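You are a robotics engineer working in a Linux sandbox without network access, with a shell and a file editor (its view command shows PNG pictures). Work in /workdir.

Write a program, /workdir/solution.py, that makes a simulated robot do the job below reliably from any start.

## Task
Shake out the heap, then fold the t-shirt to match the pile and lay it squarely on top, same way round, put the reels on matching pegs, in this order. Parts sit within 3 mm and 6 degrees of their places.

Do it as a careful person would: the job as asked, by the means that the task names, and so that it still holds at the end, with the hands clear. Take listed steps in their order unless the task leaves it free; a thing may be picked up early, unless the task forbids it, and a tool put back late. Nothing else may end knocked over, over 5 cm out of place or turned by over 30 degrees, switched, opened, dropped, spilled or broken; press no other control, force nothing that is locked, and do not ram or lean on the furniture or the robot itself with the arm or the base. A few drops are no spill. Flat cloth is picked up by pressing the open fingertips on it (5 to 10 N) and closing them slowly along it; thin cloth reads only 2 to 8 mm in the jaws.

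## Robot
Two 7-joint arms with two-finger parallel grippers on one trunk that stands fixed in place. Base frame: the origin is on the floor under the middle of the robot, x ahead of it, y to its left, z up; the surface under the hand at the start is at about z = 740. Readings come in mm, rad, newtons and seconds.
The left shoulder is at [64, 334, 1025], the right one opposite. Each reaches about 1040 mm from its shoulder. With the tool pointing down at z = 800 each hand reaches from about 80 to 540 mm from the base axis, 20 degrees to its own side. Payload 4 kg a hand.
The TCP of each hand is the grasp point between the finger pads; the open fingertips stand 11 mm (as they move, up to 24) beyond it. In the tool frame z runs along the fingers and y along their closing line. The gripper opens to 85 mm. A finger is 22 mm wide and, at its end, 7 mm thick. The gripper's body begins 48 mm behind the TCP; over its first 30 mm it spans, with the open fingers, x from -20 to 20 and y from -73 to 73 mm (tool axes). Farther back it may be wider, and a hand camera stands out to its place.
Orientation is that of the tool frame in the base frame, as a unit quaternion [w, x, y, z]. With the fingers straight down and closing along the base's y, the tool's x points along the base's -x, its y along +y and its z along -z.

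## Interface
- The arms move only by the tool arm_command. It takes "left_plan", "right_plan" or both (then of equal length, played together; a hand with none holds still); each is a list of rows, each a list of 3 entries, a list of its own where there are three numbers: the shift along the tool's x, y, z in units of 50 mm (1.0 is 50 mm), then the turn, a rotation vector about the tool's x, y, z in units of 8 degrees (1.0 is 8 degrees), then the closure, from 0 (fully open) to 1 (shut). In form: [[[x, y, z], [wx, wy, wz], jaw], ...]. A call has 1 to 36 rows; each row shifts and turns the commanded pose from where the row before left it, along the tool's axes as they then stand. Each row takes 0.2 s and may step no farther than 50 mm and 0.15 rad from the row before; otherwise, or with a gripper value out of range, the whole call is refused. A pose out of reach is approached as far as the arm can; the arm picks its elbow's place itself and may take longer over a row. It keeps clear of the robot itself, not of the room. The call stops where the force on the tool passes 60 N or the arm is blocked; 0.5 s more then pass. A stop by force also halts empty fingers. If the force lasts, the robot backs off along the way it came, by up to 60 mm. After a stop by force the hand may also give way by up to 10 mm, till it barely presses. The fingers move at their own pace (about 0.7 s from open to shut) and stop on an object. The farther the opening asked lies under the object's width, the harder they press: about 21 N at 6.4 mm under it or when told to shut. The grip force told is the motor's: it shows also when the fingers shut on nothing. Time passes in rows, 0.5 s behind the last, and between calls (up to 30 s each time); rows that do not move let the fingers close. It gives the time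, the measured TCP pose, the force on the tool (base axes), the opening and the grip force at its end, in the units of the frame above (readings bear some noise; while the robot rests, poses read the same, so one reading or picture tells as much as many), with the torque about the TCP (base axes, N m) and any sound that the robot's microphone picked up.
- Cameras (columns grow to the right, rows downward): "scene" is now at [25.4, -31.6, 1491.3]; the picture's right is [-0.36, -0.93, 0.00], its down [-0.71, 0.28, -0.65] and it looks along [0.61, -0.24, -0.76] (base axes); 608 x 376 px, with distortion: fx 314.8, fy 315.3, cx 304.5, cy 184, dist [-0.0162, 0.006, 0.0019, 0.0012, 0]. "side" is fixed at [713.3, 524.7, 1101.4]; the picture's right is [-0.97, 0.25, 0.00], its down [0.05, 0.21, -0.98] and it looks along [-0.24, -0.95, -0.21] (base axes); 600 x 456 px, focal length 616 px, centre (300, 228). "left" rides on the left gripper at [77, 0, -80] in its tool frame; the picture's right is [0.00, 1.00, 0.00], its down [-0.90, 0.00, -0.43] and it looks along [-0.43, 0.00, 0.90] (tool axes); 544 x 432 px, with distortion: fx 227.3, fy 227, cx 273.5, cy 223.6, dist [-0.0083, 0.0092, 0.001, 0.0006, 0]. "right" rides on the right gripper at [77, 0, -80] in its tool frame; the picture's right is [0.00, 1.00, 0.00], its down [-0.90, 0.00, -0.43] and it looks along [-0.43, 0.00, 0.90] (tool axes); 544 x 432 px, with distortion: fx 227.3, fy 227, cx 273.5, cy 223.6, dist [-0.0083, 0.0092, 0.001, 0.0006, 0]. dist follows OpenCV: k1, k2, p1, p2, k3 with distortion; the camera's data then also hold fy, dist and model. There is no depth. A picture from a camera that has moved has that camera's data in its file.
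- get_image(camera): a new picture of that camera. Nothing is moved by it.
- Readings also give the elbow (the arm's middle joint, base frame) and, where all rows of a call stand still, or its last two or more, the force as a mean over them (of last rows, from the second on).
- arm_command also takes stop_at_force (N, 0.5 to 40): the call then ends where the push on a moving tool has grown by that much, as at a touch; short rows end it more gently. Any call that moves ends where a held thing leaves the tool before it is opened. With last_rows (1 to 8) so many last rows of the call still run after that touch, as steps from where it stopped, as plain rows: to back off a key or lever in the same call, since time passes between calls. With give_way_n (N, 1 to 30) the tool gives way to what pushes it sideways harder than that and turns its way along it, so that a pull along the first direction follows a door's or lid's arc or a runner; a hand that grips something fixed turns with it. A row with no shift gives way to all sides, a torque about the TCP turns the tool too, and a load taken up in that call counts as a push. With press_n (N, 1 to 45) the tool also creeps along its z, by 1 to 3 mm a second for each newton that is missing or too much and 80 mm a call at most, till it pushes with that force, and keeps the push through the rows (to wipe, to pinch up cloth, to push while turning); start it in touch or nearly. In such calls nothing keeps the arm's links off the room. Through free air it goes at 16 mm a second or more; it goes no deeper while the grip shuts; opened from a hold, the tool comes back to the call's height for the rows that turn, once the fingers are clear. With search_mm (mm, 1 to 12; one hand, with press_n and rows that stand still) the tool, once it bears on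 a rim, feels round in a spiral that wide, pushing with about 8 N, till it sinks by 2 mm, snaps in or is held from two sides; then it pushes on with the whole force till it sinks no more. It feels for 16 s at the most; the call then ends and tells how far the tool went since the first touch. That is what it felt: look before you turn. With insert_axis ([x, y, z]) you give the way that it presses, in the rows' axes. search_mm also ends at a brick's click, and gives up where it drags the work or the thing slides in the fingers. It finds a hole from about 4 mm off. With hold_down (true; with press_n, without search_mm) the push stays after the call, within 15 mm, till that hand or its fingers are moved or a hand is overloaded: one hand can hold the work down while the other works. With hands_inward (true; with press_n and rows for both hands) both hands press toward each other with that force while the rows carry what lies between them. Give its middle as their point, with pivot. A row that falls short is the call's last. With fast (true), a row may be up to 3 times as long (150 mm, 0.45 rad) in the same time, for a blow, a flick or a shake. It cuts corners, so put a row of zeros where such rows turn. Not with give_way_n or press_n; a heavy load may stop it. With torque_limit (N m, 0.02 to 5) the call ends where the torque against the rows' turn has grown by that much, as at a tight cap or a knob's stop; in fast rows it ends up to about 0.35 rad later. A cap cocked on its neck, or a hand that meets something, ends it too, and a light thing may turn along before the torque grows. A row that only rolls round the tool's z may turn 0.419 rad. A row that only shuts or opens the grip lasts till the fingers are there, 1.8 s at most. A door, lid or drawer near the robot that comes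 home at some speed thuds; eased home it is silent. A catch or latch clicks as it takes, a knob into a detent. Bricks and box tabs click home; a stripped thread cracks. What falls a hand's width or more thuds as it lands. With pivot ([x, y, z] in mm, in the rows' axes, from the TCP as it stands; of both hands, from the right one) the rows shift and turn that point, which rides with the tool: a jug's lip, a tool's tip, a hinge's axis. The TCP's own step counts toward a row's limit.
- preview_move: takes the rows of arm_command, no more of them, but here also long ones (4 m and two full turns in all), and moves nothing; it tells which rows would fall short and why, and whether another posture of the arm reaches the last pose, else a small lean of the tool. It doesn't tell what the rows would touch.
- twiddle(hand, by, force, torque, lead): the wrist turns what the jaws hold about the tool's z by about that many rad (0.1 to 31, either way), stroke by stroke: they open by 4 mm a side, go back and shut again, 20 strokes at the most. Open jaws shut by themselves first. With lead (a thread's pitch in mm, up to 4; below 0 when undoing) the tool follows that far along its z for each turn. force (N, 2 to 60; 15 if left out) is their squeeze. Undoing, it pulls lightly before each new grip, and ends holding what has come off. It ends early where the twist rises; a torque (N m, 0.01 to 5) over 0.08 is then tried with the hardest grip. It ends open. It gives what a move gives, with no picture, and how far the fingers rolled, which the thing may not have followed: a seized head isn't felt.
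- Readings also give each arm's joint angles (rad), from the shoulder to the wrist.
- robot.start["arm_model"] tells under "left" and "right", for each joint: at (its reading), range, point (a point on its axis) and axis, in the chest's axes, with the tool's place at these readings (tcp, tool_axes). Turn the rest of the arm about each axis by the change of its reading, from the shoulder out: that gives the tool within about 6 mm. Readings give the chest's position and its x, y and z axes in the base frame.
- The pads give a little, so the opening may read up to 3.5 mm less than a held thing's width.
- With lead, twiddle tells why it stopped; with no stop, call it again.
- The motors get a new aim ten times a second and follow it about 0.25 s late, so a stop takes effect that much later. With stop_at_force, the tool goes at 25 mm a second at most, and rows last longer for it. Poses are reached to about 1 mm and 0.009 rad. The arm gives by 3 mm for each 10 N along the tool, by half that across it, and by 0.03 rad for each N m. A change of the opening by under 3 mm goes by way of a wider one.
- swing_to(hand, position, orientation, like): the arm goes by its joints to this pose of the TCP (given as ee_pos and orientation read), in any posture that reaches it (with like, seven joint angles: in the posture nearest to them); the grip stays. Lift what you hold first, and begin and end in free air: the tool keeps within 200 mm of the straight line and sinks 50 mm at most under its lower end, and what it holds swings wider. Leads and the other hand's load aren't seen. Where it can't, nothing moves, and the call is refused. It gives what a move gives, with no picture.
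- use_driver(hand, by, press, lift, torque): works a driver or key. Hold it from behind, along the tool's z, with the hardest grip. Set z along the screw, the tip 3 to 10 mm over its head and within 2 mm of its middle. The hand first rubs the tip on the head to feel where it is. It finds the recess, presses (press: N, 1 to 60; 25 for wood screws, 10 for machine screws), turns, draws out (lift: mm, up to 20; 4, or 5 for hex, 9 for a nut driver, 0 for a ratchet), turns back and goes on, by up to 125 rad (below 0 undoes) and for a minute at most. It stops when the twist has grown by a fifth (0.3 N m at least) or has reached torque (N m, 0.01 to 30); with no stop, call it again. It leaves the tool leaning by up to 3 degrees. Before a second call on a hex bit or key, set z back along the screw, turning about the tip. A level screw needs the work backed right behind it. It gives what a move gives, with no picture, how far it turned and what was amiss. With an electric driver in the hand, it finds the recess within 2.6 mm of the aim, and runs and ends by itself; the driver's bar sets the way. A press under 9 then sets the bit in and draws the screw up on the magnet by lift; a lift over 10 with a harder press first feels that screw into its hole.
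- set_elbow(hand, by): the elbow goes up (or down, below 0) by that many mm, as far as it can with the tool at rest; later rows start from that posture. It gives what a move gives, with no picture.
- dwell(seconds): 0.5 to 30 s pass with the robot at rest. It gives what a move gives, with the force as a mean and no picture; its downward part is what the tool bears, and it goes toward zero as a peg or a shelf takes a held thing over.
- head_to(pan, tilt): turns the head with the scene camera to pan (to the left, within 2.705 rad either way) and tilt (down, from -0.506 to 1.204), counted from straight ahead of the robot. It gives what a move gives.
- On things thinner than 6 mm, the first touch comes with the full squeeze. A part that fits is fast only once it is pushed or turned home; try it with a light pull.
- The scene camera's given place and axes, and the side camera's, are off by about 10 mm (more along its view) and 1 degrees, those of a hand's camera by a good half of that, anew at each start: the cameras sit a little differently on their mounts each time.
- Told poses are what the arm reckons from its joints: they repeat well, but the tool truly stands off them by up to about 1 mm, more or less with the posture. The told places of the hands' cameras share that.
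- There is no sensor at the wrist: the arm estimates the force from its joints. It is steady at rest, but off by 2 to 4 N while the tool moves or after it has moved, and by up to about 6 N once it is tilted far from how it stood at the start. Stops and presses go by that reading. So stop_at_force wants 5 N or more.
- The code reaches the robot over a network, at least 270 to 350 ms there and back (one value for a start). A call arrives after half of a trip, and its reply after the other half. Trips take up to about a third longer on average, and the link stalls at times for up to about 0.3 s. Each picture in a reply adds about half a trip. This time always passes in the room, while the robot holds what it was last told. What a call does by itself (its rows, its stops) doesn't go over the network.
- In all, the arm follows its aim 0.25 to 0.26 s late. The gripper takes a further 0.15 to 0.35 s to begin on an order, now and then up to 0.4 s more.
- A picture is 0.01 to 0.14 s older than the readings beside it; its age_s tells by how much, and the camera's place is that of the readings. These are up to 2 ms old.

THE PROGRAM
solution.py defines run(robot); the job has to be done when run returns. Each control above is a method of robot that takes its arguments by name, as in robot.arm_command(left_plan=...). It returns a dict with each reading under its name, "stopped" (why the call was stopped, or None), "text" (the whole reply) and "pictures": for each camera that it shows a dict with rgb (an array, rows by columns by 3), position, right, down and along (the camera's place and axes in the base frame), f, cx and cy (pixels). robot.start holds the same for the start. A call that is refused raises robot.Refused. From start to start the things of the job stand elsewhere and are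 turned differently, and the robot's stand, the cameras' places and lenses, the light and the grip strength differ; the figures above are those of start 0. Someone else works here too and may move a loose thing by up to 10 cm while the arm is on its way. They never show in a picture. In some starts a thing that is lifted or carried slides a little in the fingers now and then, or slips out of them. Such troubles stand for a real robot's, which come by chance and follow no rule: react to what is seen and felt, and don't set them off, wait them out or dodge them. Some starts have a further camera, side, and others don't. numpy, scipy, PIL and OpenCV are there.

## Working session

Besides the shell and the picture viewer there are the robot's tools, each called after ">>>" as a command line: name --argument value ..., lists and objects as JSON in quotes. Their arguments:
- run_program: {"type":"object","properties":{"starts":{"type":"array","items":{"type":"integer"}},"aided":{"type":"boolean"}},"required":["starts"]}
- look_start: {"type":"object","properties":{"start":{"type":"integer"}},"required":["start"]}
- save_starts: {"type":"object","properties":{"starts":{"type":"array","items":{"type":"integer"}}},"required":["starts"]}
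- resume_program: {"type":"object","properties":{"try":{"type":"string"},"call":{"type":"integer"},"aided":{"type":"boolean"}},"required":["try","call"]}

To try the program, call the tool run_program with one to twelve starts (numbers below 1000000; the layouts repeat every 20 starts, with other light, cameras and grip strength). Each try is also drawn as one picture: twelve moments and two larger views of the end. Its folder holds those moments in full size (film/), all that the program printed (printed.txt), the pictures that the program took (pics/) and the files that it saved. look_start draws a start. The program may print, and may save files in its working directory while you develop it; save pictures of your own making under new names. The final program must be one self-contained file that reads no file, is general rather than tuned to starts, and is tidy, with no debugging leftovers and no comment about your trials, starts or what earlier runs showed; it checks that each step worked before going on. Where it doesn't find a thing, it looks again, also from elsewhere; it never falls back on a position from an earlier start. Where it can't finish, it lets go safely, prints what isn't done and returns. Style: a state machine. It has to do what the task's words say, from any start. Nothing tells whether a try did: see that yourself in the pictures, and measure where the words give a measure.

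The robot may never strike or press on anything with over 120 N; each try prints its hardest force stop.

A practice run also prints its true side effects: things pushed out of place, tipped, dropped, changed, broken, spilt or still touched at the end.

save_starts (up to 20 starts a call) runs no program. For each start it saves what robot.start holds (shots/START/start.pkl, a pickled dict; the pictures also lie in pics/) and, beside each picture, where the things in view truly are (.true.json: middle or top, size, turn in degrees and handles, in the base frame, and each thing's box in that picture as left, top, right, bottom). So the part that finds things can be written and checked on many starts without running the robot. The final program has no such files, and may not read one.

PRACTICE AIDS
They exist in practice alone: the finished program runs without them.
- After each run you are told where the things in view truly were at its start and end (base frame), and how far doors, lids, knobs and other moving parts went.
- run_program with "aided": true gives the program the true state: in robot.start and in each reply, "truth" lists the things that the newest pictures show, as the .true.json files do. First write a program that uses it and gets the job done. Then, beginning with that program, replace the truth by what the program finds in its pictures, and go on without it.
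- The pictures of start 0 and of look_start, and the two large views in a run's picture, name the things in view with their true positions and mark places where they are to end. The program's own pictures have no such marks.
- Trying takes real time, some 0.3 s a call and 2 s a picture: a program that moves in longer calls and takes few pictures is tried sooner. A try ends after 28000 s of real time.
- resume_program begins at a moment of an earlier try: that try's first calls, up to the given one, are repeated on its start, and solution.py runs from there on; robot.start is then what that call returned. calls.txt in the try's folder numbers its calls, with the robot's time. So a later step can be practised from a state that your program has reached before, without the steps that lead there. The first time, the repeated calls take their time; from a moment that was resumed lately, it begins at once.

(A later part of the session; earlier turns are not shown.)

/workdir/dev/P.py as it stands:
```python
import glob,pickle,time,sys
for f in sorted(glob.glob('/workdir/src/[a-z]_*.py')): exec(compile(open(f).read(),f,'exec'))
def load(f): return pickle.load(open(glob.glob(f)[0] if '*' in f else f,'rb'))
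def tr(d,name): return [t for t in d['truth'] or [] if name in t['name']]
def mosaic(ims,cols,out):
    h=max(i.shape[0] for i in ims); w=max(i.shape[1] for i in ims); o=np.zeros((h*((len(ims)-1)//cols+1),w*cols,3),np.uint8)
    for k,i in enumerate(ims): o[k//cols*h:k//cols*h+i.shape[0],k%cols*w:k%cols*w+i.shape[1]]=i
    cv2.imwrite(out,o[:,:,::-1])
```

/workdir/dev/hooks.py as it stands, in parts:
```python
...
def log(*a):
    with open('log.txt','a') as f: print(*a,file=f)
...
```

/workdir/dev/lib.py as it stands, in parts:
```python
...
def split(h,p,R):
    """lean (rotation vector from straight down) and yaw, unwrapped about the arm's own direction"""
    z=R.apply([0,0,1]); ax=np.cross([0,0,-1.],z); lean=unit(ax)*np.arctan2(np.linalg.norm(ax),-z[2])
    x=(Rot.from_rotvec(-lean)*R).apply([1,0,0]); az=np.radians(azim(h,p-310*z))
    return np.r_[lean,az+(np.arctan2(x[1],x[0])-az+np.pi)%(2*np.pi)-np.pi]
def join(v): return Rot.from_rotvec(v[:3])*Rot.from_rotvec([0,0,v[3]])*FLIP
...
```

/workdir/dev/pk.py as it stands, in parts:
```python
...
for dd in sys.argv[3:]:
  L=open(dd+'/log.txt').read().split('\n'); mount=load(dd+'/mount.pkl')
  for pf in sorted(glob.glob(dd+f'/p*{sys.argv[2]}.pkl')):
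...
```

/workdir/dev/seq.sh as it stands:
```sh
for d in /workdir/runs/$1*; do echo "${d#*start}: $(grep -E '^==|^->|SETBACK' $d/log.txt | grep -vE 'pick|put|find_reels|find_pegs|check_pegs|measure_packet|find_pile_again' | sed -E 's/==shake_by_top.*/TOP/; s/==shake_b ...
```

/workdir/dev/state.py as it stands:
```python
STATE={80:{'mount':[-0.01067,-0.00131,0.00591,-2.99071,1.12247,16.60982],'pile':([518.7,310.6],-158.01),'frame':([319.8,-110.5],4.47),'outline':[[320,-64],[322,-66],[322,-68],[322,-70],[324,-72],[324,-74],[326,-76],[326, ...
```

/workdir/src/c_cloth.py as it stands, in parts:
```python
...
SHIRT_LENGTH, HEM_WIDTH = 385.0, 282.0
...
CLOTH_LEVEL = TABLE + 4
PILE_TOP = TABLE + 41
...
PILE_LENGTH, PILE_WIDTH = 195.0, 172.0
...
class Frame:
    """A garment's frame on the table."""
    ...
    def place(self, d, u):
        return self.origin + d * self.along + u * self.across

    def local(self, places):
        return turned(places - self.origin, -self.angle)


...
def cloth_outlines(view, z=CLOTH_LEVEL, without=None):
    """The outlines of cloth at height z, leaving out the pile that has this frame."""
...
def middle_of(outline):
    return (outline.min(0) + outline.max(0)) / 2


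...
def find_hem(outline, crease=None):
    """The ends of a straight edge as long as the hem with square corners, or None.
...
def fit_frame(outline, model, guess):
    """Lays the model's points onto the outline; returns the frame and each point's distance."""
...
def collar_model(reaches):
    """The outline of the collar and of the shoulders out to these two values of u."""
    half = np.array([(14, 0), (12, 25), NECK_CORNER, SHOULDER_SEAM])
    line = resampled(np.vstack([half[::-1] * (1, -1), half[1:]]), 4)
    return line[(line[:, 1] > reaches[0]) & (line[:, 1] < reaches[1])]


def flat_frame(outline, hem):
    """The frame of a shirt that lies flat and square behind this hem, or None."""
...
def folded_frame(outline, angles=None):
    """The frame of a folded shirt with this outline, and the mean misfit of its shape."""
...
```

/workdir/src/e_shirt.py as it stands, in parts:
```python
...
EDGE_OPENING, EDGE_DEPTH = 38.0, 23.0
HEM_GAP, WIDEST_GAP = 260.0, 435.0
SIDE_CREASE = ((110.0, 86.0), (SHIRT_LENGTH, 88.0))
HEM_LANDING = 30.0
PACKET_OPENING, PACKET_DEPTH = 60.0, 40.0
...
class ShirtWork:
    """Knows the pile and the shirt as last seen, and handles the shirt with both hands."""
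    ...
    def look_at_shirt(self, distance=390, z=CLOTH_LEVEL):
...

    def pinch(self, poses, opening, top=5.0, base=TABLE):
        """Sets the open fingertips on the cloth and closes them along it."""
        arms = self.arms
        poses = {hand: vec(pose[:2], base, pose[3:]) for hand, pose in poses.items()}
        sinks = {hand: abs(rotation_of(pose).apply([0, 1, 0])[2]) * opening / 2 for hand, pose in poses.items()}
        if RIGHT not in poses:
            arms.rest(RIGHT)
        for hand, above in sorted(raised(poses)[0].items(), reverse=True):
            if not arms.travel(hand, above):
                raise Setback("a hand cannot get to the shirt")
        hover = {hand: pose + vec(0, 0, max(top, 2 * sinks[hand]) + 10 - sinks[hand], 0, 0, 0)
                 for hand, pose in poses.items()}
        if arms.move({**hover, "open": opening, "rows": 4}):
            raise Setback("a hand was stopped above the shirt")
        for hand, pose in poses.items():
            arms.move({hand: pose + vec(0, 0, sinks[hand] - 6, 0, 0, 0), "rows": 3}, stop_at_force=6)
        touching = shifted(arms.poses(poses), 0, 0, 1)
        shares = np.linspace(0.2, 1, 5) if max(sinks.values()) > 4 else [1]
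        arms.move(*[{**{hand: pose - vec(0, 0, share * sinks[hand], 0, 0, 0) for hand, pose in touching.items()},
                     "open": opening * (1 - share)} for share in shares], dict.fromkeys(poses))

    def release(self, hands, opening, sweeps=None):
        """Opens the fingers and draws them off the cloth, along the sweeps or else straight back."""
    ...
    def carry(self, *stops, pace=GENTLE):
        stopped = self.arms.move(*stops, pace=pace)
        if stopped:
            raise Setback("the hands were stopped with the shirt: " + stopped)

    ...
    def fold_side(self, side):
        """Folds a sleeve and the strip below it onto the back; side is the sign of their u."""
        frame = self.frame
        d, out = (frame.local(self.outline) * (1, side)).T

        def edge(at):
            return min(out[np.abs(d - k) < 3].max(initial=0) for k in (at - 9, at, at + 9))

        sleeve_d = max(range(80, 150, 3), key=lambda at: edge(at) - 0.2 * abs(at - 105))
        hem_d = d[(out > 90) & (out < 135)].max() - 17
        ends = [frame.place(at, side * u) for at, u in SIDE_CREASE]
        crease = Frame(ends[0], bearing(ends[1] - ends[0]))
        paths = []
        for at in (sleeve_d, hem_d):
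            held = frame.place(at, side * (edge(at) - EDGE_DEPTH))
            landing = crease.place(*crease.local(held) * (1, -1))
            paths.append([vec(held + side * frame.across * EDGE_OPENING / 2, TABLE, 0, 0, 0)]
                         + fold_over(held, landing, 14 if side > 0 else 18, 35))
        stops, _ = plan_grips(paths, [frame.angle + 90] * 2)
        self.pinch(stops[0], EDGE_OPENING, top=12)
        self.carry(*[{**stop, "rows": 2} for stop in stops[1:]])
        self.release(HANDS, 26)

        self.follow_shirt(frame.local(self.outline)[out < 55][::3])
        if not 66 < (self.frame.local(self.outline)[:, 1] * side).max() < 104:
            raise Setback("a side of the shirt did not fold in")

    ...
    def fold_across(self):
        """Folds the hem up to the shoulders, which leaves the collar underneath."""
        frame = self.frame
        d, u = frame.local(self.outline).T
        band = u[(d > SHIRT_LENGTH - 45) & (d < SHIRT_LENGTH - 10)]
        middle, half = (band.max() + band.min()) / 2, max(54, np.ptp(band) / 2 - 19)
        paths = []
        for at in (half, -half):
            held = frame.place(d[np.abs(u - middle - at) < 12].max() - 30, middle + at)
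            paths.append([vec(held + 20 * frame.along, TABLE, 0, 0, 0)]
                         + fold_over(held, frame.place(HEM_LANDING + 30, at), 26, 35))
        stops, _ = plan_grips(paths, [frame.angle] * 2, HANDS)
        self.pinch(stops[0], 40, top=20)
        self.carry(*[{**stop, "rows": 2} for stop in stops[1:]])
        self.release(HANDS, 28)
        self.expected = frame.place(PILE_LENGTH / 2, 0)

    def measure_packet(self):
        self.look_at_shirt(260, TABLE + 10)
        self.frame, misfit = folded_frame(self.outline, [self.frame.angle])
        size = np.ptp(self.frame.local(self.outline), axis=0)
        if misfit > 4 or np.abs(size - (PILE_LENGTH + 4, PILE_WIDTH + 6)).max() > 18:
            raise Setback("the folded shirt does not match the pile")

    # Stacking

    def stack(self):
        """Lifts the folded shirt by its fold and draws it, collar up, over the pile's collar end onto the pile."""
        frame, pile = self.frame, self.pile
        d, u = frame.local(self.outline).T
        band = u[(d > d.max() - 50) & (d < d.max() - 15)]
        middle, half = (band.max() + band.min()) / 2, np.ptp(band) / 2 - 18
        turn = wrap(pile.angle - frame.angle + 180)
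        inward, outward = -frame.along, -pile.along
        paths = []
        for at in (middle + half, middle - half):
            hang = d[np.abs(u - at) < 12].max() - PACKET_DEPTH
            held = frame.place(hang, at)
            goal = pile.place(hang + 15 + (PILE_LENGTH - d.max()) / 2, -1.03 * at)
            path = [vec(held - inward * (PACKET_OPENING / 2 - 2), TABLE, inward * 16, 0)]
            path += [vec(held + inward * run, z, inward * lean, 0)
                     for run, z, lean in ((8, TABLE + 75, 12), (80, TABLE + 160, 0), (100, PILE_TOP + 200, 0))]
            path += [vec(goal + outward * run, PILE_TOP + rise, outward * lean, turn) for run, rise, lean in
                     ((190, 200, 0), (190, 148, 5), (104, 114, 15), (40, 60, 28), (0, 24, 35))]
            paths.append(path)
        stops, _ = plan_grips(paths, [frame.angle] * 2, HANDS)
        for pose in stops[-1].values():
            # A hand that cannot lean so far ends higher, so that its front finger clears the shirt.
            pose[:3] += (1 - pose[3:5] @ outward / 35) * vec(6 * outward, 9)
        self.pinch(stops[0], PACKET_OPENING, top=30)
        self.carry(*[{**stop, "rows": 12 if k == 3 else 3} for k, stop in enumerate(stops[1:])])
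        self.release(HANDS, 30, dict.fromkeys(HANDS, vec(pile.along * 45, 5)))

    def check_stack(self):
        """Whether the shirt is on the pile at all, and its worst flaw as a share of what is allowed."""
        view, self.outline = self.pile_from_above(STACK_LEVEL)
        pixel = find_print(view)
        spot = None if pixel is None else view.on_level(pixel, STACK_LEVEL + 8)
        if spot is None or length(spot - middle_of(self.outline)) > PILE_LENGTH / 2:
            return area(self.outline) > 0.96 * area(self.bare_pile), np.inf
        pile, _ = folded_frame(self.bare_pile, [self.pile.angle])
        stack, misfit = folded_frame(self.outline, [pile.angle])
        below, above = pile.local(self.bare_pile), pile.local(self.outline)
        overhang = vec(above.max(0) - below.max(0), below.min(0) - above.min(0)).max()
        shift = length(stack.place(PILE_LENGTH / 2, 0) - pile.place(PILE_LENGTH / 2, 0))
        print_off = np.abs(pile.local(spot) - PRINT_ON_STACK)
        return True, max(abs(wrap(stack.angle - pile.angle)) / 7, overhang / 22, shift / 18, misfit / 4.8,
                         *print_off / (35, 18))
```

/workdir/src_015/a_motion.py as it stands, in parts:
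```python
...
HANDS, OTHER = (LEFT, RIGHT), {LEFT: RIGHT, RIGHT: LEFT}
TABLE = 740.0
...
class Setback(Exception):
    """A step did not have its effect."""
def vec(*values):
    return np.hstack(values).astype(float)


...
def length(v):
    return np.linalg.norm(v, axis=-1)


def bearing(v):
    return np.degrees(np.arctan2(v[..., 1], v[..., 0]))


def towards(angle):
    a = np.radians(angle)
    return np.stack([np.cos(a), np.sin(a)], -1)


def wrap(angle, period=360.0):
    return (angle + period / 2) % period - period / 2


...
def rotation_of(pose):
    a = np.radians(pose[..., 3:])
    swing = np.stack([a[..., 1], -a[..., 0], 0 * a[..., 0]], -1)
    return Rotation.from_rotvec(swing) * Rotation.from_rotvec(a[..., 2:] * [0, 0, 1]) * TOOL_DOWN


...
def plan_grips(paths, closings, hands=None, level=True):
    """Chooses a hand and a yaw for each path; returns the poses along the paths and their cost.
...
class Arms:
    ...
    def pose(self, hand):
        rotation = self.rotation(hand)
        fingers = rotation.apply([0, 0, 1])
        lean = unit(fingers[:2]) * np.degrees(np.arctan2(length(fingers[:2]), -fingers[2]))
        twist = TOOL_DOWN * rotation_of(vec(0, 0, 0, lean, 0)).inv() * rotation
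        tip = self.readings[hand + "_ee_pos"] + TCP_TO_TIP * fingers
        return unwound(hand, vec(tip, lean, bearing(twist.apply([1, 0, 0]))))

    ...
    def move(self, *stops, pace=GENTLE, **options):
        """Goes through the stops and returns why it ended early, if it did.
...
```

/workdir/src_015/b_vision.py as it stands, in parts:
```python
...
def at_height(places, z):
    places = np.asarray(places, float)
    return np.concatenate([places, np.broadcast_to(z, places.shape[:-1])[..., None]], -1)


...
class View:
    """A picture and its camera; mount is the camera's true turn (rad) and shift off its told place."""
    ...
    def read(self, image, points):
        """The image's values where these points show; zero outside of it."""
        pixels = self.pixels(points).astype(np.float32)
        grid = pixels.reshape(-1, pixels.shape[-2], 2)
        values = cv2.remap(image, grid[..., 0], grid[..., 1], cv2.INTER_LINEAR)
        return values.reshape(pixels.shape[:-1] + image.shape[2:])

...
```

View /tmp/pk.png

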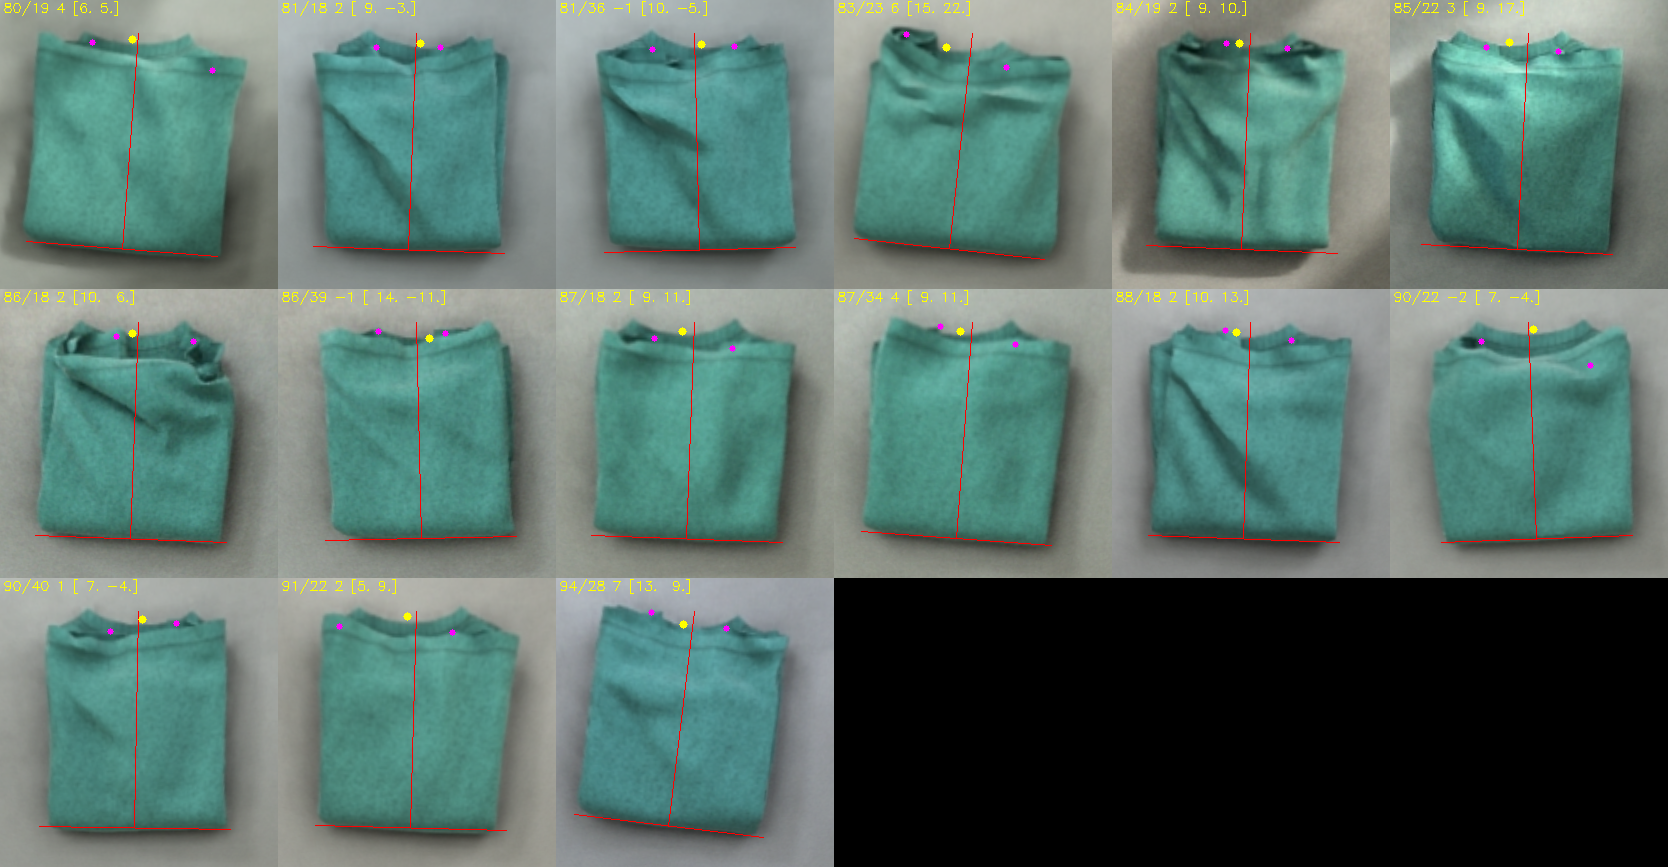

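```bash
cd /workdir/dev; cat > pk2.py <<'EOF'
from P import *
import re
# replay the frame through the folding stages; show the picture before the cross fold
ims=[]
for dd in sys.argv[2:]:
  mount=load(dd+'/mount.pkl'); fs=sorted(glob.glob(dd+'/p[0-9]*.pkl'),key=lambda f:int(f.split('/p')[-1].split('_')[0]))
  for i,pf in enumerate(fs):
    if 'pat_sleeves' not in pf or 'pat_sleeves' in fs[i-1]: continue
    seq=[f for f in fs[:i] if 'right' in f][-3:]+[pf,fs[i+1]]
    def ol(f,z=CLOTH_LEVEL):
        d=load(f); v=View(d['pic'],mount); t=tr(d,'mended')[0]; return v,t,min(cloth_outlines(v,z),key=lambda q:length(middle_of(q)-(480,-80)))
    try:
        v,t,o=ol(seq[0]); F=flat_frame(o,find_hem(o)); s=f"{F.angle:.1f} {F.local(np.array(t['neck'][:2])).round()}"
    except Exception as e: print(dd,e); continue
    for f,side in zip(seq[1:4],(1,-1,0)):
        loc=F.local(o); un=loc[loc[:,1]*side<55][::3]; v,t,o=ol(f); F,g=fit_frame(o,un,F); s+=f" | {F.angle:.1f} {F.local(np.array(t['neck'][:2])).round()}"
    d,u=F.local(o).T
    s+=' mids '+' '.join(f"{(u[abs(d-k)<15].max()+u[abs(d-k)<15].min())/2:.0f}/{np.ptp(u[abs(d-k)<15]):.0f}" for k in (60,130,200,280,355))
    v2,t2,o2=ol(seq[4],TABLE+10); d2,u2=F.local(o2).T
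    s+=f" => neck {F.local(np.array(t2['neck'][:2])).round()} "+' '.join(f"{(u2[abs(d2-k)<12].max()+u2[abs(d2-k)<12].min())/2:.0f}/{np.ptp(u2[abs(d2-k)<12]):.0f}" for k in (45,110,170))
    print(dd[-2:],s)
    D,U=np.meshgrid(np.arange(-30,410,1.2),np.arange(125,-125,-1.2),indexing='ij'); pl=F.place(D[...,None],U[...,None])
    im=v.read(v.rgb,at_height(pl,TABLE+4)); im=np.clip(im.astype(float)*150/np.percentile(im,75).clip(60),0,255).astype(np.uint8)
    px=lambda p:np.stack([(125-F.local(p)[...,1])/1.2,(F.local(p)[...,0]+30)/1.2],-1).astype(np.int32)
    cv2.polylines(im,[px(np.array([F.place(0,k),F.place(385,k)])) for k in(-86,0,86)],False,(255,0,0),1); cv2.circle(im,tuple(px(np.array(t['neck'][:2])).tolist()),4,(255,255,0),-1)
    cv2.polylines(im,[px(o2)],True,(255,255,255),1)
    cv2.putText(im,dd.split('start')[1]+'/'+pf.split('/p')[-1][:2],(3,12),0,0.45,(255,255,0)); ims.append(im)
mosaic(ims,8,sys.argv[1])
EOF
python pk2.py /tmp/pk2.png ../runs/016_start*; python pk2.py /tmp/pk3.png ../runs/015_start*
```

```text
80 4.3 [8. 7.] | 5.9 [10.  7.] | 5.4 [9. 6.] | 5.7 [9. 7.] mids -1/175 0/173 1/172 -0/173 -2/170 => neck [23. 11.] 2/188 4/178 3/179
81 0.8 [12.  0.] | 2.0 [15.  5.] | 1.6 [15.  4.] | 1.8 [15.  4.] mids 2/154 3/153 1/154 1/159 1/158 => neck [26. -2.] 5/173 2/164 1/158
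81 -1.1 [12. -1.] | 0.1 [14.  0.] | 0.4 [12. -1.] | 0.4 [13.  0.] mids 2/154 2/154 -0/160 -4/166 -5/168 => neck [26.  0.] 8/170 4/166 -1/166
83 3.4 [10. 10.] | 4.5 [12. 10.] | 3.5 [10. 10.] | 3.5 [10. 11.] mids -4/163 -3/173 -2/177 -1/180 3/173 => neck [27. 16.] -6/177 -1/175 -2/181
84 -0.2 [11.  2.] | 1.4 [14.  4.] | 0.8 [13.  2.] | 0.8 [13.  3.] mids 1/152 2/152 2/154 2/156 2/158 => neck [27.  6.] -5/166 -0/158 2/156
../runs/016_start85 'NoneType' object has no attribute 'mean'
86 -0.3 [13. -1.] | 1.5 [13.  0.] | 1.1 [15. -1.] | 1.1 [15.  0.] mids 3/160 3/159 3/161 2/163 2/156 => neck [25.  5.] 4/160 -1/172 2/170
86 0.4 [12.  1.] | 1.8 [14.  3.] | 0.8 [13.  2.] | 0.8 [13.  3.] mids 2/152 2/154 2/156 2/158 1/158 => neck [29. -6.] 7/170 2/166 0/160
87 -0.8 [12. -0.] | 1.0 [14.  2.] | -0.1 [14.  1.] | -0.0 [14.  1.] mids -1/160 -1/160 -1/156 0/158 -1/156 => neck [25.  3.] -9/176 -5/172 -2/166
87 2.5 [12.  1.] | 3.9 [14.  2.] | 2.7 [14.  1.] | 2.6 [14.  1.] mids 1/160 0/157 1/161 -0/161 2/158 => neck [27.  2.] -8/176 -8/174 -4/168
88 -0.9 [10.  3.] | 1.5 [11.  7.] | 1.3 [11.  4.] | 1.4 [11.  5.] mids 4/161 2/161 2/160 1/161 -3/156 => neck [27. 17.] 4/180 5/172 5/168
90 -2.1 [10. -2.] | -1.2 [12.  1.] | -0.6 [12.  0.] | -0.7 [12.  0.] mids 3/156 2/160 -0/162 -2/172 -4/174 => neck [26. -3.] -1/176 2/180 -2/176
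90 -1.4 [10. -4.] | -0.1 [12. -1.] | -0.1 [10. -2.] | 0.1 [10. -2.] mids 8/154 5/156 3/156 1/156 -2/154 => neck [24. -5.] 1/160 0/158 1/156
../runs/016_start91 'NoneType' object has no attribute 'mean'
94 3.5 [13.  7.] | 5.3 [15.  9.] | 4.4 [15.  7.] | 4.4 [14.  8.] mids -1/168 0/167 3/170 3/169 2/164 => neck [26.  7.] -1/170 2/170 5/169
60 -1.1 [10.  1.] | 0.3 [13.  5.] | 1.0 [11.  4.] | 1.0 [11.  5.] mids 3/156 3/155 2/153 3/157 1/155 => neck [23.  1.] -4/158 -2/156 -0/158
60 1.0 [11.  0.] | 3.0 [13.  2.] | 1.8 [13.  2.] | 1.9 [13.  2.] mids 0/166 -1/162 -1/160 -0/159 1/158 => neck [25.  3.] -2/168 -2/164 -2/160
../runs/015_start62 'NoneType' object has no attribute 'mean'
63 -0.7 [13. -3.] | 2.1 [10. -2.] | 0.2 [ 8. -4.] | 0.4 [ 9. -2.] mids 1/178 1/176 3/176 4/172 5/166 => neck [25.  1.] 2/172 2/178 1/180
../runs/015_start64 'NoneType' object has no attribute 'mean'
66 0.4 [12.  4.] | 2.3 [14.  7.] | 1.1 [13.  6.] | 1.2 [13.  6.] mids 3/168 2/164 3/162 5/164 4/163 => neck [26. 12.] 2/176 5/170 4/166
66 0.9 [13.  2.] | 2.8 [15.  4.] | 1.9 [13.  1.] | 1.9 [12.  2.] mids 0/165 0/165 2/165 4/166 4/163 => neck [28.  1.] 5/172 4/171 3/170
67 0.9 [13.  3.] | 2.8 [15.  5.] | 2.2 [13.  3.] | 2.2 [13.  3.] mids 2/166 2/163 4/162 3/160 0/157 => neck [27. -1.] -6/172 -2/168 3/168
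69 1.0 [10.  9.] | 2.7 [13. 13.] | 1.1 [14. 10.] | 1.0 [13. 10.] mids -2/170 -2/168 -0/166 1/166 1/162 => neck [26. 17.] 6/172 5/168 4/170
../runs/015_start69 'NoneType' object has no attribute 'angle'
../runs/015_start70 'NoneType' object has no attribute 'mean'
73 -1.1 [12.  1.] | 0.3 [15.  6.] | -0.9 [13.  5.] | -0.9 [13.  5.] mids 6/174 5/166 3/164 3/166 2/160 => neck [28. 11.] 9/168 9/170 6/166
76 0.6 [12. -1.] | 1.9 [14.  1.] | 1.8 [13. -1.] | 1.8 [14. -1.] mids 4/169 3/166 3/165 2/163 -2/163 => neck [28. -8.] 3/179 2/173 4/168
79 1.3 [13. -3.] | 3.3 [16.  3.] | 2.1 [15.  1.] | 2.1 [15.  1.] mids 1/175 1/170 -0/170 -0/165 -1/160 => neck [27. -7.] -4/177 -5/174 -3/171
```

View /tmp/pk2.png

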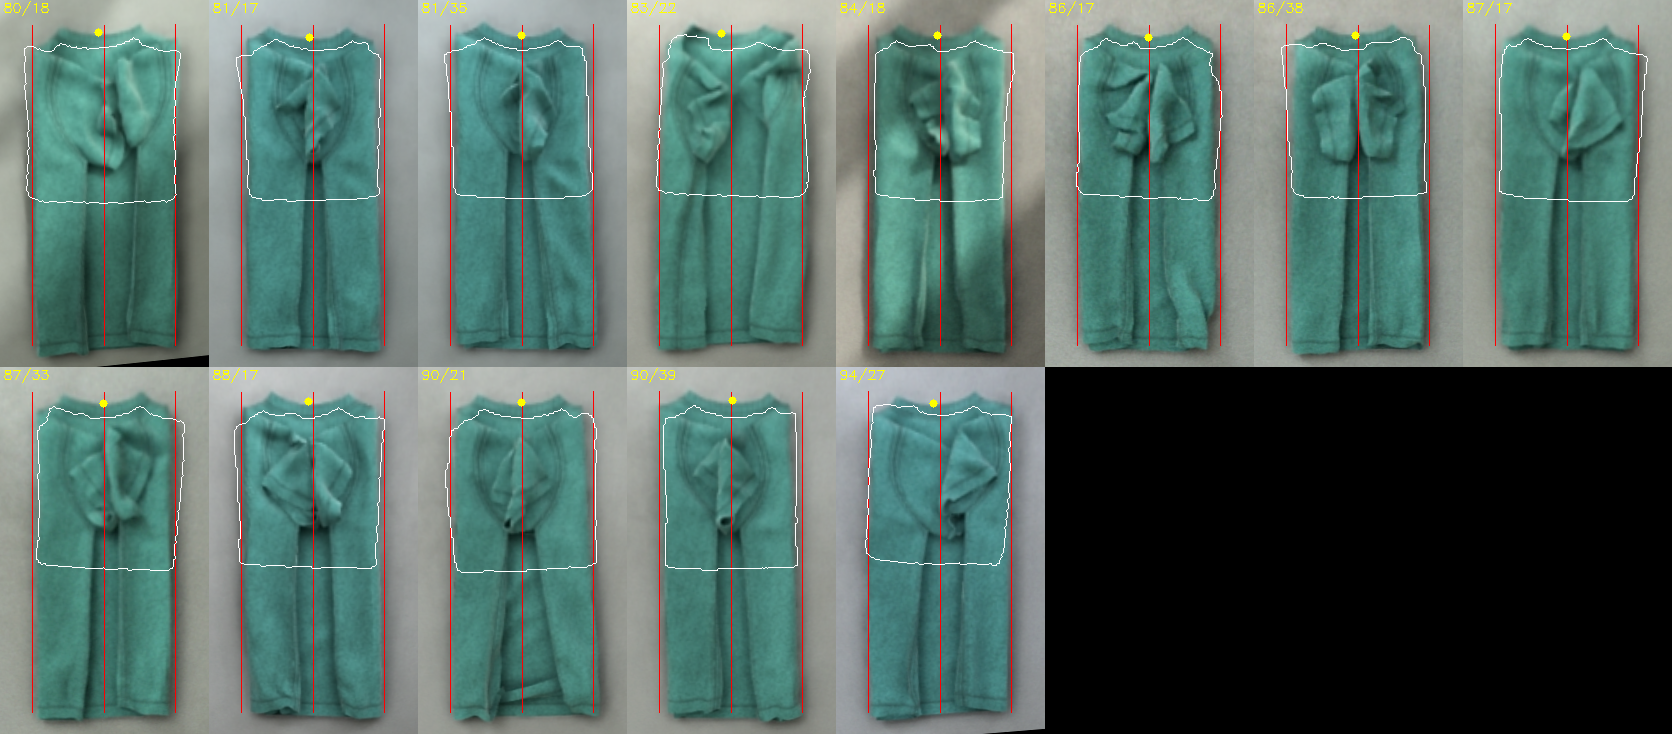

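```bash
cd /workdir/dev; cat > an17.py <<'EOF'
from P import *
import re
# how the neck and the far hem corner move in each phase of the folds
for dd in sys.argv[1:]:
    L=open(dd+'/log.txt').read().split('\n'); last=None; out=''
    for i,l in enumerate(L):
        if l.startswith('==fold') : out+=' ||'; op=1
        if l.startswith('==measure_packet'): print(dd[-2:],out); out=''
        if '| ' not in l: continue
        pts=np.array([[float(x) for x in p.split(',')] for p in l.split('| ')[1].split()[:5]])
        tag=l.split()[3]
        if last is not None and 'fold_' in tag and np.abs(pts[4,:2]-last[4,:2]).max()>1:
            out+=f" {tag[:3]}{(pts[4,:2]-last[4,:2]).astype(int).tolist()}".replace(', ',',')
        if 'pinch<fold' in tag and out=='' or out==' ||': out+=l.split(' o')[-1][:4]
        last=pts
EOF
python an17.py ../runs/016_start*; python - <<'EOF'
import pickle
s=pickle.load(open('/workdir/shots/0/start.pkl','rb'))
for h in('left','right'): print([ [round(x,2) for x in j['range']] for j in s['arm_model'][h]['joints']] if 'joints' in s['arm_model'][h] else s['arm_model'][h].keys())
EOF
```

```text
80  ||0.94 pin[6,3] || pin[1,-12] || pin[14,5]
81  ||0.93 pin[4,14] || pin[4,-14] || pin[12,-6]
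81  ||0.93 pin[5,8] car[-1,-2] || pin[-1,-14] || pin[13,0]
83  ||0.86 pin[4,6] || pin[3,-10] car[-2,4] || pin[16,6]
84  ||0.94 pin[5,6] || pin[4,-13] || pin[14,3]
85  ||0.92 pin[2,12] || pin[5,-11] || pin[14,5]
86  ||0.92 pin[3,3] || pin[7,-10] || pin[10,5]
86  ||0.94 pin[7,12] car[-2,-3] || pin[2,-10] || pin[16,-9]
87  ||0.94 pin[6,5] || pin[6,-10] || pin[11,2]
87  ||0.94 pin[6,8] || pin[4,-11] || pin[13,1]
88  ||0.92 pin[4,4] || pin[3,-13] || pin[15,12]
90  ||0.94 pin[5,9] || pin[2,-13] || pin[14,-3]
90  ||0.95 pin[5,8] || pin[-1,-17] || pin[14,-3]
91  ||0.93 pin[6,9] || pin[3,-10] || pin[13,-3]
94  ||0.94 pin[7,7] car[-1,-2] || pin[5,-10] || pin[12,0]
dict_keys(['at', 'range', 'point', 'axis', 'slides', 'tcp', 'tool_axes'])
dict_keys(['at', 'range', 'point', 'axis', 'slides', 'tcp', 'tool_axes'])
```

```bash
cd /workdir/dev; python - <<'EOF'
import pickle,numpy as np
s=pickle.load(open('/workdir/shots/0/start.pkl','rb'))
for h in('left','right'): print(np.degrees(s['arm_model'][h]['range']).round().tolist())
EOF
cd ..; cp -r src src_016; python - <<'EOF'
import re
p='/workdir/src/e_shirt.py'; s=open(p).read()
def rep(a,b):
    global s
    assert s.count(a)==1,a
    s=s.replace(a,b)
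rep("SIDE_CREASE = ((110.0, 86.0), (SHIRT_LENGTH, 88.0))\nHEM_LANDING = 30.0","SIDE_CREASE = ((110.0, 86.0), (SHIRT_LENGTH, 83.0))\nHEM_LANDING = 20.0")
rep('''    def pinch(self, poses, opening, top=5.0, base=TABLE):
        """Sets the open fingertips on the cloth and closes them along it."""
        arms = self.arms
        poses = {hand: vec(pose[:2], base, pose[3:]) for hand, pose in poses.items()}
''','''    def pinch(self, poses, opening, top, inward=(0, 0)):
        """Sets the open fingertips on the cloth and closes them along it.

        With inward, the finger on that side keeps its place, so that the shirt is not dragged."""
        arms = self.arms
''')
rep('''        shares = np.linspace(0.2, 1, 5) if max(sinks.values()) > 4 else [1]
        arms.move(*[{**{hand: pose - vec(0, 0, share * sinks[hand], 0, 0, 0) for hand, pose in touching.items()},
                     "open": opening * (1 - share)} for share in shares], dict.fromkeys(poses))
''','''        follow = {hand: vec(np.multiply(inward, opening / 2 - 2), -sinks[hand], 0, 0, 0) for hand in poses}
        shares = np.linspace(0.2, 1, 5) if max(map(length, follow.values())) > 4 else [1]
        arms.move(*[{**{hand: pose + share * follow[hand] for hand, pose in touching.items()},
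                     "open": opening * (1 - share)} for share in shares], dict.fromkeys(poses))
''')
rep("self.pinch(stops[0], EDGE_OPENING, top=12)","self.pinch(stops[0], EDGE_OPENING, top=12, inward=-side * frame.across)")
rep("self.pinch(stops[0], 40, top=20)","self.pinch(stops[0], 40, top=20, inward=-frame.along)")
open(p,'w').write(s)
EOF
grep -n "pinch(" src/*.py
```

```text
[[-175.0, 175.0], [-126.0, 126.0], [-175.0, 175.0], [2.0, 145.0], [-175.0, 175.0], [-117.0, 117.0], [-175.0, 175.0]]
[[-175.0, 175.0], [-126.0, 126.0], [-175.0, 175.0], [2.0, 145.0], [-175.0, 175.0], [-117.0, 117.0], [-175.0, 175.0]]
src/e_shirt.py:145:    def pinch(self, poses, opening, top, inward=(0, 0)):
src/e_shirt.py:241:        self.pinch(stops[0], TIP_OPENING, top=25)
src/e_shirt.py:275:        self.pinch(stops[0], TIP_OPENING, top=15)
src/e_shirt.py:291:        self.pinch(stops[0], TIP_OPENING, top=12)
src/e_shirt.py:331:        self.pinch(stops[0], EDGE_OPENING, top=12, inward=-side * frame.across)
src/e_shirt.py:364:        self.pinch(stops[0], 40, top=20, inward=-frame.along)
src/e_shirt.py:401:        self.pinch(stops[0], PACKET_OPENING, top=30)
```

```bash
cd /workdir/dev; cat > pk4.py <<'EOF'
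from P import *
E=[]
for dd in sys.argv[1:]:
  mount=load(dd+'/mount.pkl'); fs=sorted(glob.glob(dd+'/p[0-9]*.pkl'),key=lambda f:int(f.split('/p')[-1].split('_')[0]))
  for i,pf in enumerate(fs):
    if 'pat_sleeves' not in pf or 'pat_sleeves' in fs[i-1]: continue
    seq=[f for f in fs[:i] if 'right' in f][-3:]+[pf,fs[i+1]]
    def ol(f,z=CLOTH_LEVEL):
        d=load(f); v=View(d['pic'],mount); t=tr(d,'mended')[0]; return np.array(t['neck'][:2]),min(cloth_outlines(v,z),key=lambda q:length(middle_of(q)-(480,-80)))
    try: n,o=ol(seq[0]); F=flat_frame(o,find_hem(o)); F.angle
    except Exception as e: continue
    row=[F.local(n)[1]]; C,g=fit_frame(o,collar_model((-62,62)),F); row+=[F.local(n)[1]-F.local(C.place(12,0))[1]]
    for f,side in zip(seq[1:4],(1,-1,0)):
        loc=F.local(o); un=loc[loc[:,1]*side<55][::3]; n,o=ol(f); F,g=fit_frame(o,un,F)
    row+=[F.local(n)[1]]; C,g=fit_frame(o,collar_model((-62,62)),F); row+=[F.local(n)[1]-F.local(C.place(12,0))[1],g.mean()]
    n,o=ol(seq[4],TABLE+10); F,m=folded_frame(o,[F.angle]); row+=[F.local(n)[1]]; C,g=fit_frame(o,collar_model((-62,62)),F); row+=[F.local(n)[1]-F.local(C.place(12,0))[1],g.mean()]
    print(dd[-2:],np.round(row,1)); E.append(row)
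print(np.mean(E,0).round(1),np.std(E,0).round(1))
EOF
python pk4.py ../runs/016_start* ../runs/015_start*
```

```text
80 [7.1 7.2 7.4 4.1 2.3 5.1 3.3 2.3]
81 [ 0.2 -1.7  4.5 -1.2  0.9 -3.3  1.2  0.8]
81 [-1.2 -2.   0.4 -0.9  1.3 -5.3  0.5  1.3]
83 [ 9.8  8.4 11.1 12.8  1.9 22.1  5.4  1.9]
84 [ 1.9  2.5  3.   1.7  0.8 10.3  2.5  1.7]
86 [-0.5 -0.6  0.4  0.7  1.1  5.8  0.1  1.5]
86 [  1.2  -0.8   2.7  -1.9   2.3 -11.2  -1.7   1.6]
87 [-0.1  1.   1.2 -0.2  1.4 10.9  0.3  1.4]
87 [ 0.7  1.3  1.3  0.4  1.5 10.8 -3.6  0.9]
88 [ 3.4  3.3  5.3  1.5  1.4 12.5  1.7  2.1]
90 [-2.1 -2.9  0.5 -4.1  1.4 -4.  -3.5  1.5]
90 [-3.6 -4.7 -1.9 -4.4  0.9 -3.6 -1.6  0.8]
94 [6.5 5.5 8.  4.6 1.5 8.7 0.9 1.5]
60 [1.2 1.  4.9 0.6 0.9 5.7 0.1 1. ]
60 [ 0.3  1.   2.4 -0.1  1.   3.   0.7  1. ]
63 [-3.3 -3.5 -1.9 -4.3  1.4 -0.3 -7.   1.6]
66 [4.5 3.8 6.4 6.5 1.8 8.4 2.1 2.3]
66 [ 2.2  2.1  1.9  1.4  0.7 -2.5  1.9  0.7]
67 [3.  2.8 3.1 3.3 0.9 4.5 1.7 0.9]
69 [ 9.1  7.2 10.3  6.   1.3 11.9  2.3  1.3]
73 [ 1.4 -0.5  5.4  0.1  1.2  1.3  1.5  1.1]
76 [ -1.2  -0.9  -0.6  -0.2   1.4  -9.2 -12.2   1.3]
79 [-2.6 -2.4  1.3 -2.6  0.9 -2.  -5.7  1. ]
[ 1.6  1.2  3.4  1.   1.3  3.5 -0.4  1.4] [3.6 3.5 3.5 3.9 0.4 7.8 3.8 0.5]
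```

```bash
cd /workdir; python - <<'EOF'
p='/workdir/src/e_shirt.py'; s=open(p).read()
def rep(a,b):
    global s
    assert s.count(a)==1,a
    s=s.replace(a,b)
rep('''        self.look_at_shirt(260, TABLE + 10)
        self.frame, misfit = folded_frame(self.outline, [self.frame.angle])
        size = np.ptp(self.frame.local(self.outline), axis=0)
        if misfit > 4 or np.abs(size - (PILE_LENGTH + 4, PILE_WIDTH + 6)).max() > 18:
            raise Setback("the folded shirt does not match the pile")
''','''        """Checks the folded shirt and takes its frame from its collar and the middle of its fold."""
        self.look_at_shirt(260, TABLE + 10)
        whole, misfit = folded_frame(self.outline, [self.frame.angle])
        neck = fit_frame(self.outline, collar_model((-62, 62)), whole)[0].place(8, 0)
        d, u = whole.local(self.outline).T
        band = u[(d > d.max() - 50) & (d < d.max() - 15)]
        angle = bearing(whole.place(d.max() - 32, (band.max() + band.min()) / 2) - neck)
        self.frame = Frame(neck - 8 * towards(angle), angle)
        size = np.ptp(self.frame.local(self.outline), axis=0)
        if misfit > 4 or np.abs(size - (PILE_LENGTH + 4, PILE_WIDTH + 6)).max() > 20:
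            raise Setback("the folded shirt does not match the pile")
''')
a=s.index("    def stack(self):"); b=s.index("    def check_stack")
s=s[:a]+'''    def stacking_stops(self, tilts):
        """Stops that lift the folded shirt by its fold and draw it over the pile's collar end onto the pile.

        tilts tells how far each hand leans along the fold."""
        frame, pile = self.frame, self.pile
        d, u = frame.local(self.outline).T
        half = np.ptp(u[(d > d.max() - 50) & (d < d.max() - 15)]) / 2 - 18
        fold = np.mean([d[np.abs(u - at) < 12].max() for at in (half, -half)])
        turn = wrap(pile.angle - frame.angle + 180)
        inward, outward = -frame.along, -pile.along
        paths = []
        for at, tilt in zip((half, -half), tilts):
            held = frame.place(fold - PACKET_DEPTH, at)
            goal = pile.place((PILE_LENGTH + fold) / 2 - PACKET_DEPTH + 13, -1.03 * at)
            lift = [vec(held + inward * run, z, inward * lean + frame.across * tilt, 0) for run, z, lean in
                    ((2 - PACKET_OPENING / 2, TABLE, 16), (8, TABLE + 75, 12), (80, TABLE + 160, 0), (100, PILE_TOP + 200, 0))]
            lay = [vec(goal + outward * run, PILE_TOP + rise, outward * lean - pile.across * tilt, turn) for run, rise, lean
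                   in ((190, 200, 0), (190, 148, 5), (104, 114, 15), (40, 56, 28), (0, 16, 35))]
            paths.append(lift + lay)
        return plan_grips(paths, [frame.angle] * 2, HANDS)[0]

    def stack(self):
        """Lays the folded shirt on the pile, collar up; each hand grips it leaning sideways as it must at the pile."""
        last = self.stacking_stops((0, 0))[-1]
        stops = self.stacking_stops([-last[hand][3:5] @ self.pile.across for hand in HANDS])
        for pose in stops[-1].values():
            pose[2] = PILE_TOP + 9 + np.abs(rotation_of(pose).as_matrix()[2, :2]) @ (11, 22)
        self.pinch(stops[0], PACKET_OPENING, top=30)
        self.carry(*[{**stop, "rows": 12 if k == 3 else 3} for k, stop in enumerate(stops[1:])])
        self.release(HANDS, 30, dict.fromkeys(HANDS, vec(self.pile.along * 45, 5)))

'''+s[b:]
open(p,'w').write(s)
EOF
cd dev; cat > tmp.py <<'EOF'
from P import *
from state import STATE
for k,s in STATE.items():
    w=ShirtWork(None,None); w.pile=Frame(*s['pile']); w.frame=Frame(*s['frame']); w.outline=np.array(s['outline'],float)
    t=time.time(); a=w.stacking_stops((0,0)); b=w.stacking_stops([-a[-1][h][3:5]@w.pile.across for h in HANDS])
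    f=lambda st:' '.join(h[0]+':'+','.join(str(int(round(x[h][3:5]@(w.frame.across if i<4 else -w.pile.across)))) for i,x in enumerate(st) if i in(0,3,5,7,8))+f" f{-st[-1][h][3:5]@w.pile.along:.0f} y{st[0][h][5]:.0f}" for h in HANDS)
    print(k,w.pile.place(97,0).round(),round(wrap(w.pile.angle-180)),f(a),' => ',f(b),round(time.time()-t,1))
EOF
python tmp.py
```

```text
80 [429. 274.] 22 l:-12,-14,-5,-6,14 f3 y94 r:1,1,6,0,11 f34 y-86  =>  l:-4,-4,7,4,14 f3 y94 r:11,10,18,11,11 f35 y-86 1.0
81 [439. 274.] 3 l:-24,-20,-12,-9,-7 f1 y92 r:0,3,8,14,20 f5 y-88  =>  l:-7,-7,-7,-9,-14 f2 y92 r:20,19,20,30,27 f6 y-88 1.0
83 [494. 261.] -7 l:-23,-20,-13,-17,-22 f17 y96 r:0,3,13,3,3 f21 y96  =>  l:-22,-22,-22,-22,-29 f22 y96 r:3,3,10,3,3 f21 y96 1.0
84 [437. 281.] 1 l:-24,-20,-12,-9,-7 f1 y92 r:0,3,9,14,20 f0 y-88  =>  l:-24,-20,-14,-18,-21 f3 y92 r:20,19,24,20,18 f22 y92 0.9
85 [645. 299.] 28 l:-23,-24,5,-16,-16 f14 y93 r:0,-4,10,0,0 f35 y-87  =>  l:-23,-24,4,-21,-21 f19 y93 r:0,-4,10,0,0 f35 y-87 1.0
86 [424. 273.] 17 l:-24,-14,-6,-6,7 f-2 y92 r:0,3,8,2,11 f26 y-88  =>  l:-13,-6,0,-6,7 f-2 y92 r:11,9,19,11,11 f26 y-88 1.0
87 [440. 266.] -30 l:-24,-24,-24,-34,-21 f18 y92 r:14,9,7,-4,5 f4 y92  =>  l:-21,-28,-24,-28,-21 f18 y92 r:14,5,7,2,5 f4 y92 1.0
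88 [668. 366.] -15 l:-24,-24,8,-4,-2 f21 y92 r:14,6,50,23,30 f43 y92  =>  l:-13,-4,8,-4,-2 f21 y92 r:30,36,50,29,36 f25 y92 0.9
90 [442. 284.] 3 l:-14,-12,-6,-10,-7 f1 y88 r:13,4,8,12,20 f5 y-92  =>  l:-14,-8,-13,-10,-14 f2 y88 r:20,27,20,20,17 f22 y88 1.0
91 [558. 327.] -19 l:-24,-24,-12,-24,-9 f11 y92 r:14,12,24,9,23 f28 y92  =>  l:-9,-12,-12,-13,-9 f11 y92 r:32,28,28,23,23 f28 y92 1.0
94 [571. 339.] 25 l:-22,-13,-1,-15,-15 f15 y97 r:0,5,12,0,0 f35 y-83  =>  l:-22,-20,-6,-20,-15 f15 y97 r:0,-2,12,0,0 f35 y-83 0.9
60 [428. 275.] 22 l:-23,-20,-5,-7,8 f0 y93 r:0,0,13,0,11 f34 y-87  =>  l:-13,-7,-4,-6,8 f0 y93 r:11,12,13,11,11 f34 y-87 0.9
62 [547. 289.] -3 l:-24,-12,0,0,-6 f20 y90 r:0,4,11,19,21 f2 y-90  =>  l:-14,-14,-8,-13,-17 f22 y90 r:21,18,25,21,21 f35 y90 1.0
63 [496. 262.] -8 l:-24,-24,-16,-22,-22 f17 y90 r:0,0,10,4,3 f21 y90  =>  l:-22,-31,-22,-22,-28 f22 y90 r:3,-5,10,4,3 f21 y90 0.9
64 [436. 279.] 1 l:-24,-20,-7,-9,-7 f1 y91 r:0,0,12,21,20 f-0 y-89  =>  l:-24,-16,-16,-18,-14 f2 y91 r:20,18,21,20,18 f22 y91 1.0
66 [424. 273.] 18 l:-24,-20,-7,-7,6 f-4 y91 r:0,0,8,1,10 f26 y-89  =>  l:-13,-5,0,-6,6 f-4 y91 r:10,12,19,10,10 f26 y-89 0.9
67 [441. 267.] -30 l:-23,-28,-24,-34,-22 f18 y95 r:15,3,5,-4,5 f5 y95  =>  l:-22,-28,-24,-34,-26 f9 y95 r:15,3,7,-4,1 f7 y95 0.9
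69 [557. 350.] 25 l:-24,-16,6,-15,-15 f15 y91 r:0,5,11,0,0 f35 y-89  =>  l:-24,-21,-1,-20,-15 f15 y91 r:0,0,11,0,0 f35 y-89 1.0
70 [442. 282.] 4 l:-23,-20,-12,-10,-7 f1 y94 r:0,1,8,12,20 f5 y-86  =>  l:-7,-8,-7,-10,-14 f1 y94 r:20,19,20,30,27 f7 y-86 1.0
73 [522. 341.] 16 l:-25,-20,0,-6,-8 f11 y88 r:0,0,15,11,2 f36 y-92  =>  l:-8,-20,-8,-6,-8 f11 y88 r:13,0,25,11,2 f35 y-92 1.0
76 [659. 330.] 33 l:-23,-16,15,-15,-15 f24 y93 r:0,3,8,4,5 f36 y-87  =>  l:-15,-15,15,-15,-15 f24 y93 r:5,5,8,5,5 f35 y-87 1.0
79 [610. 389.] -8 l:-23,-27,16,-15,-6 f4 y93 r:14,5,38,17,17 f32 y93  =>  l:-23,-20,16,-15,-6 f4 y93 r:17,12,48,17,17 f35 y93 0.9
```

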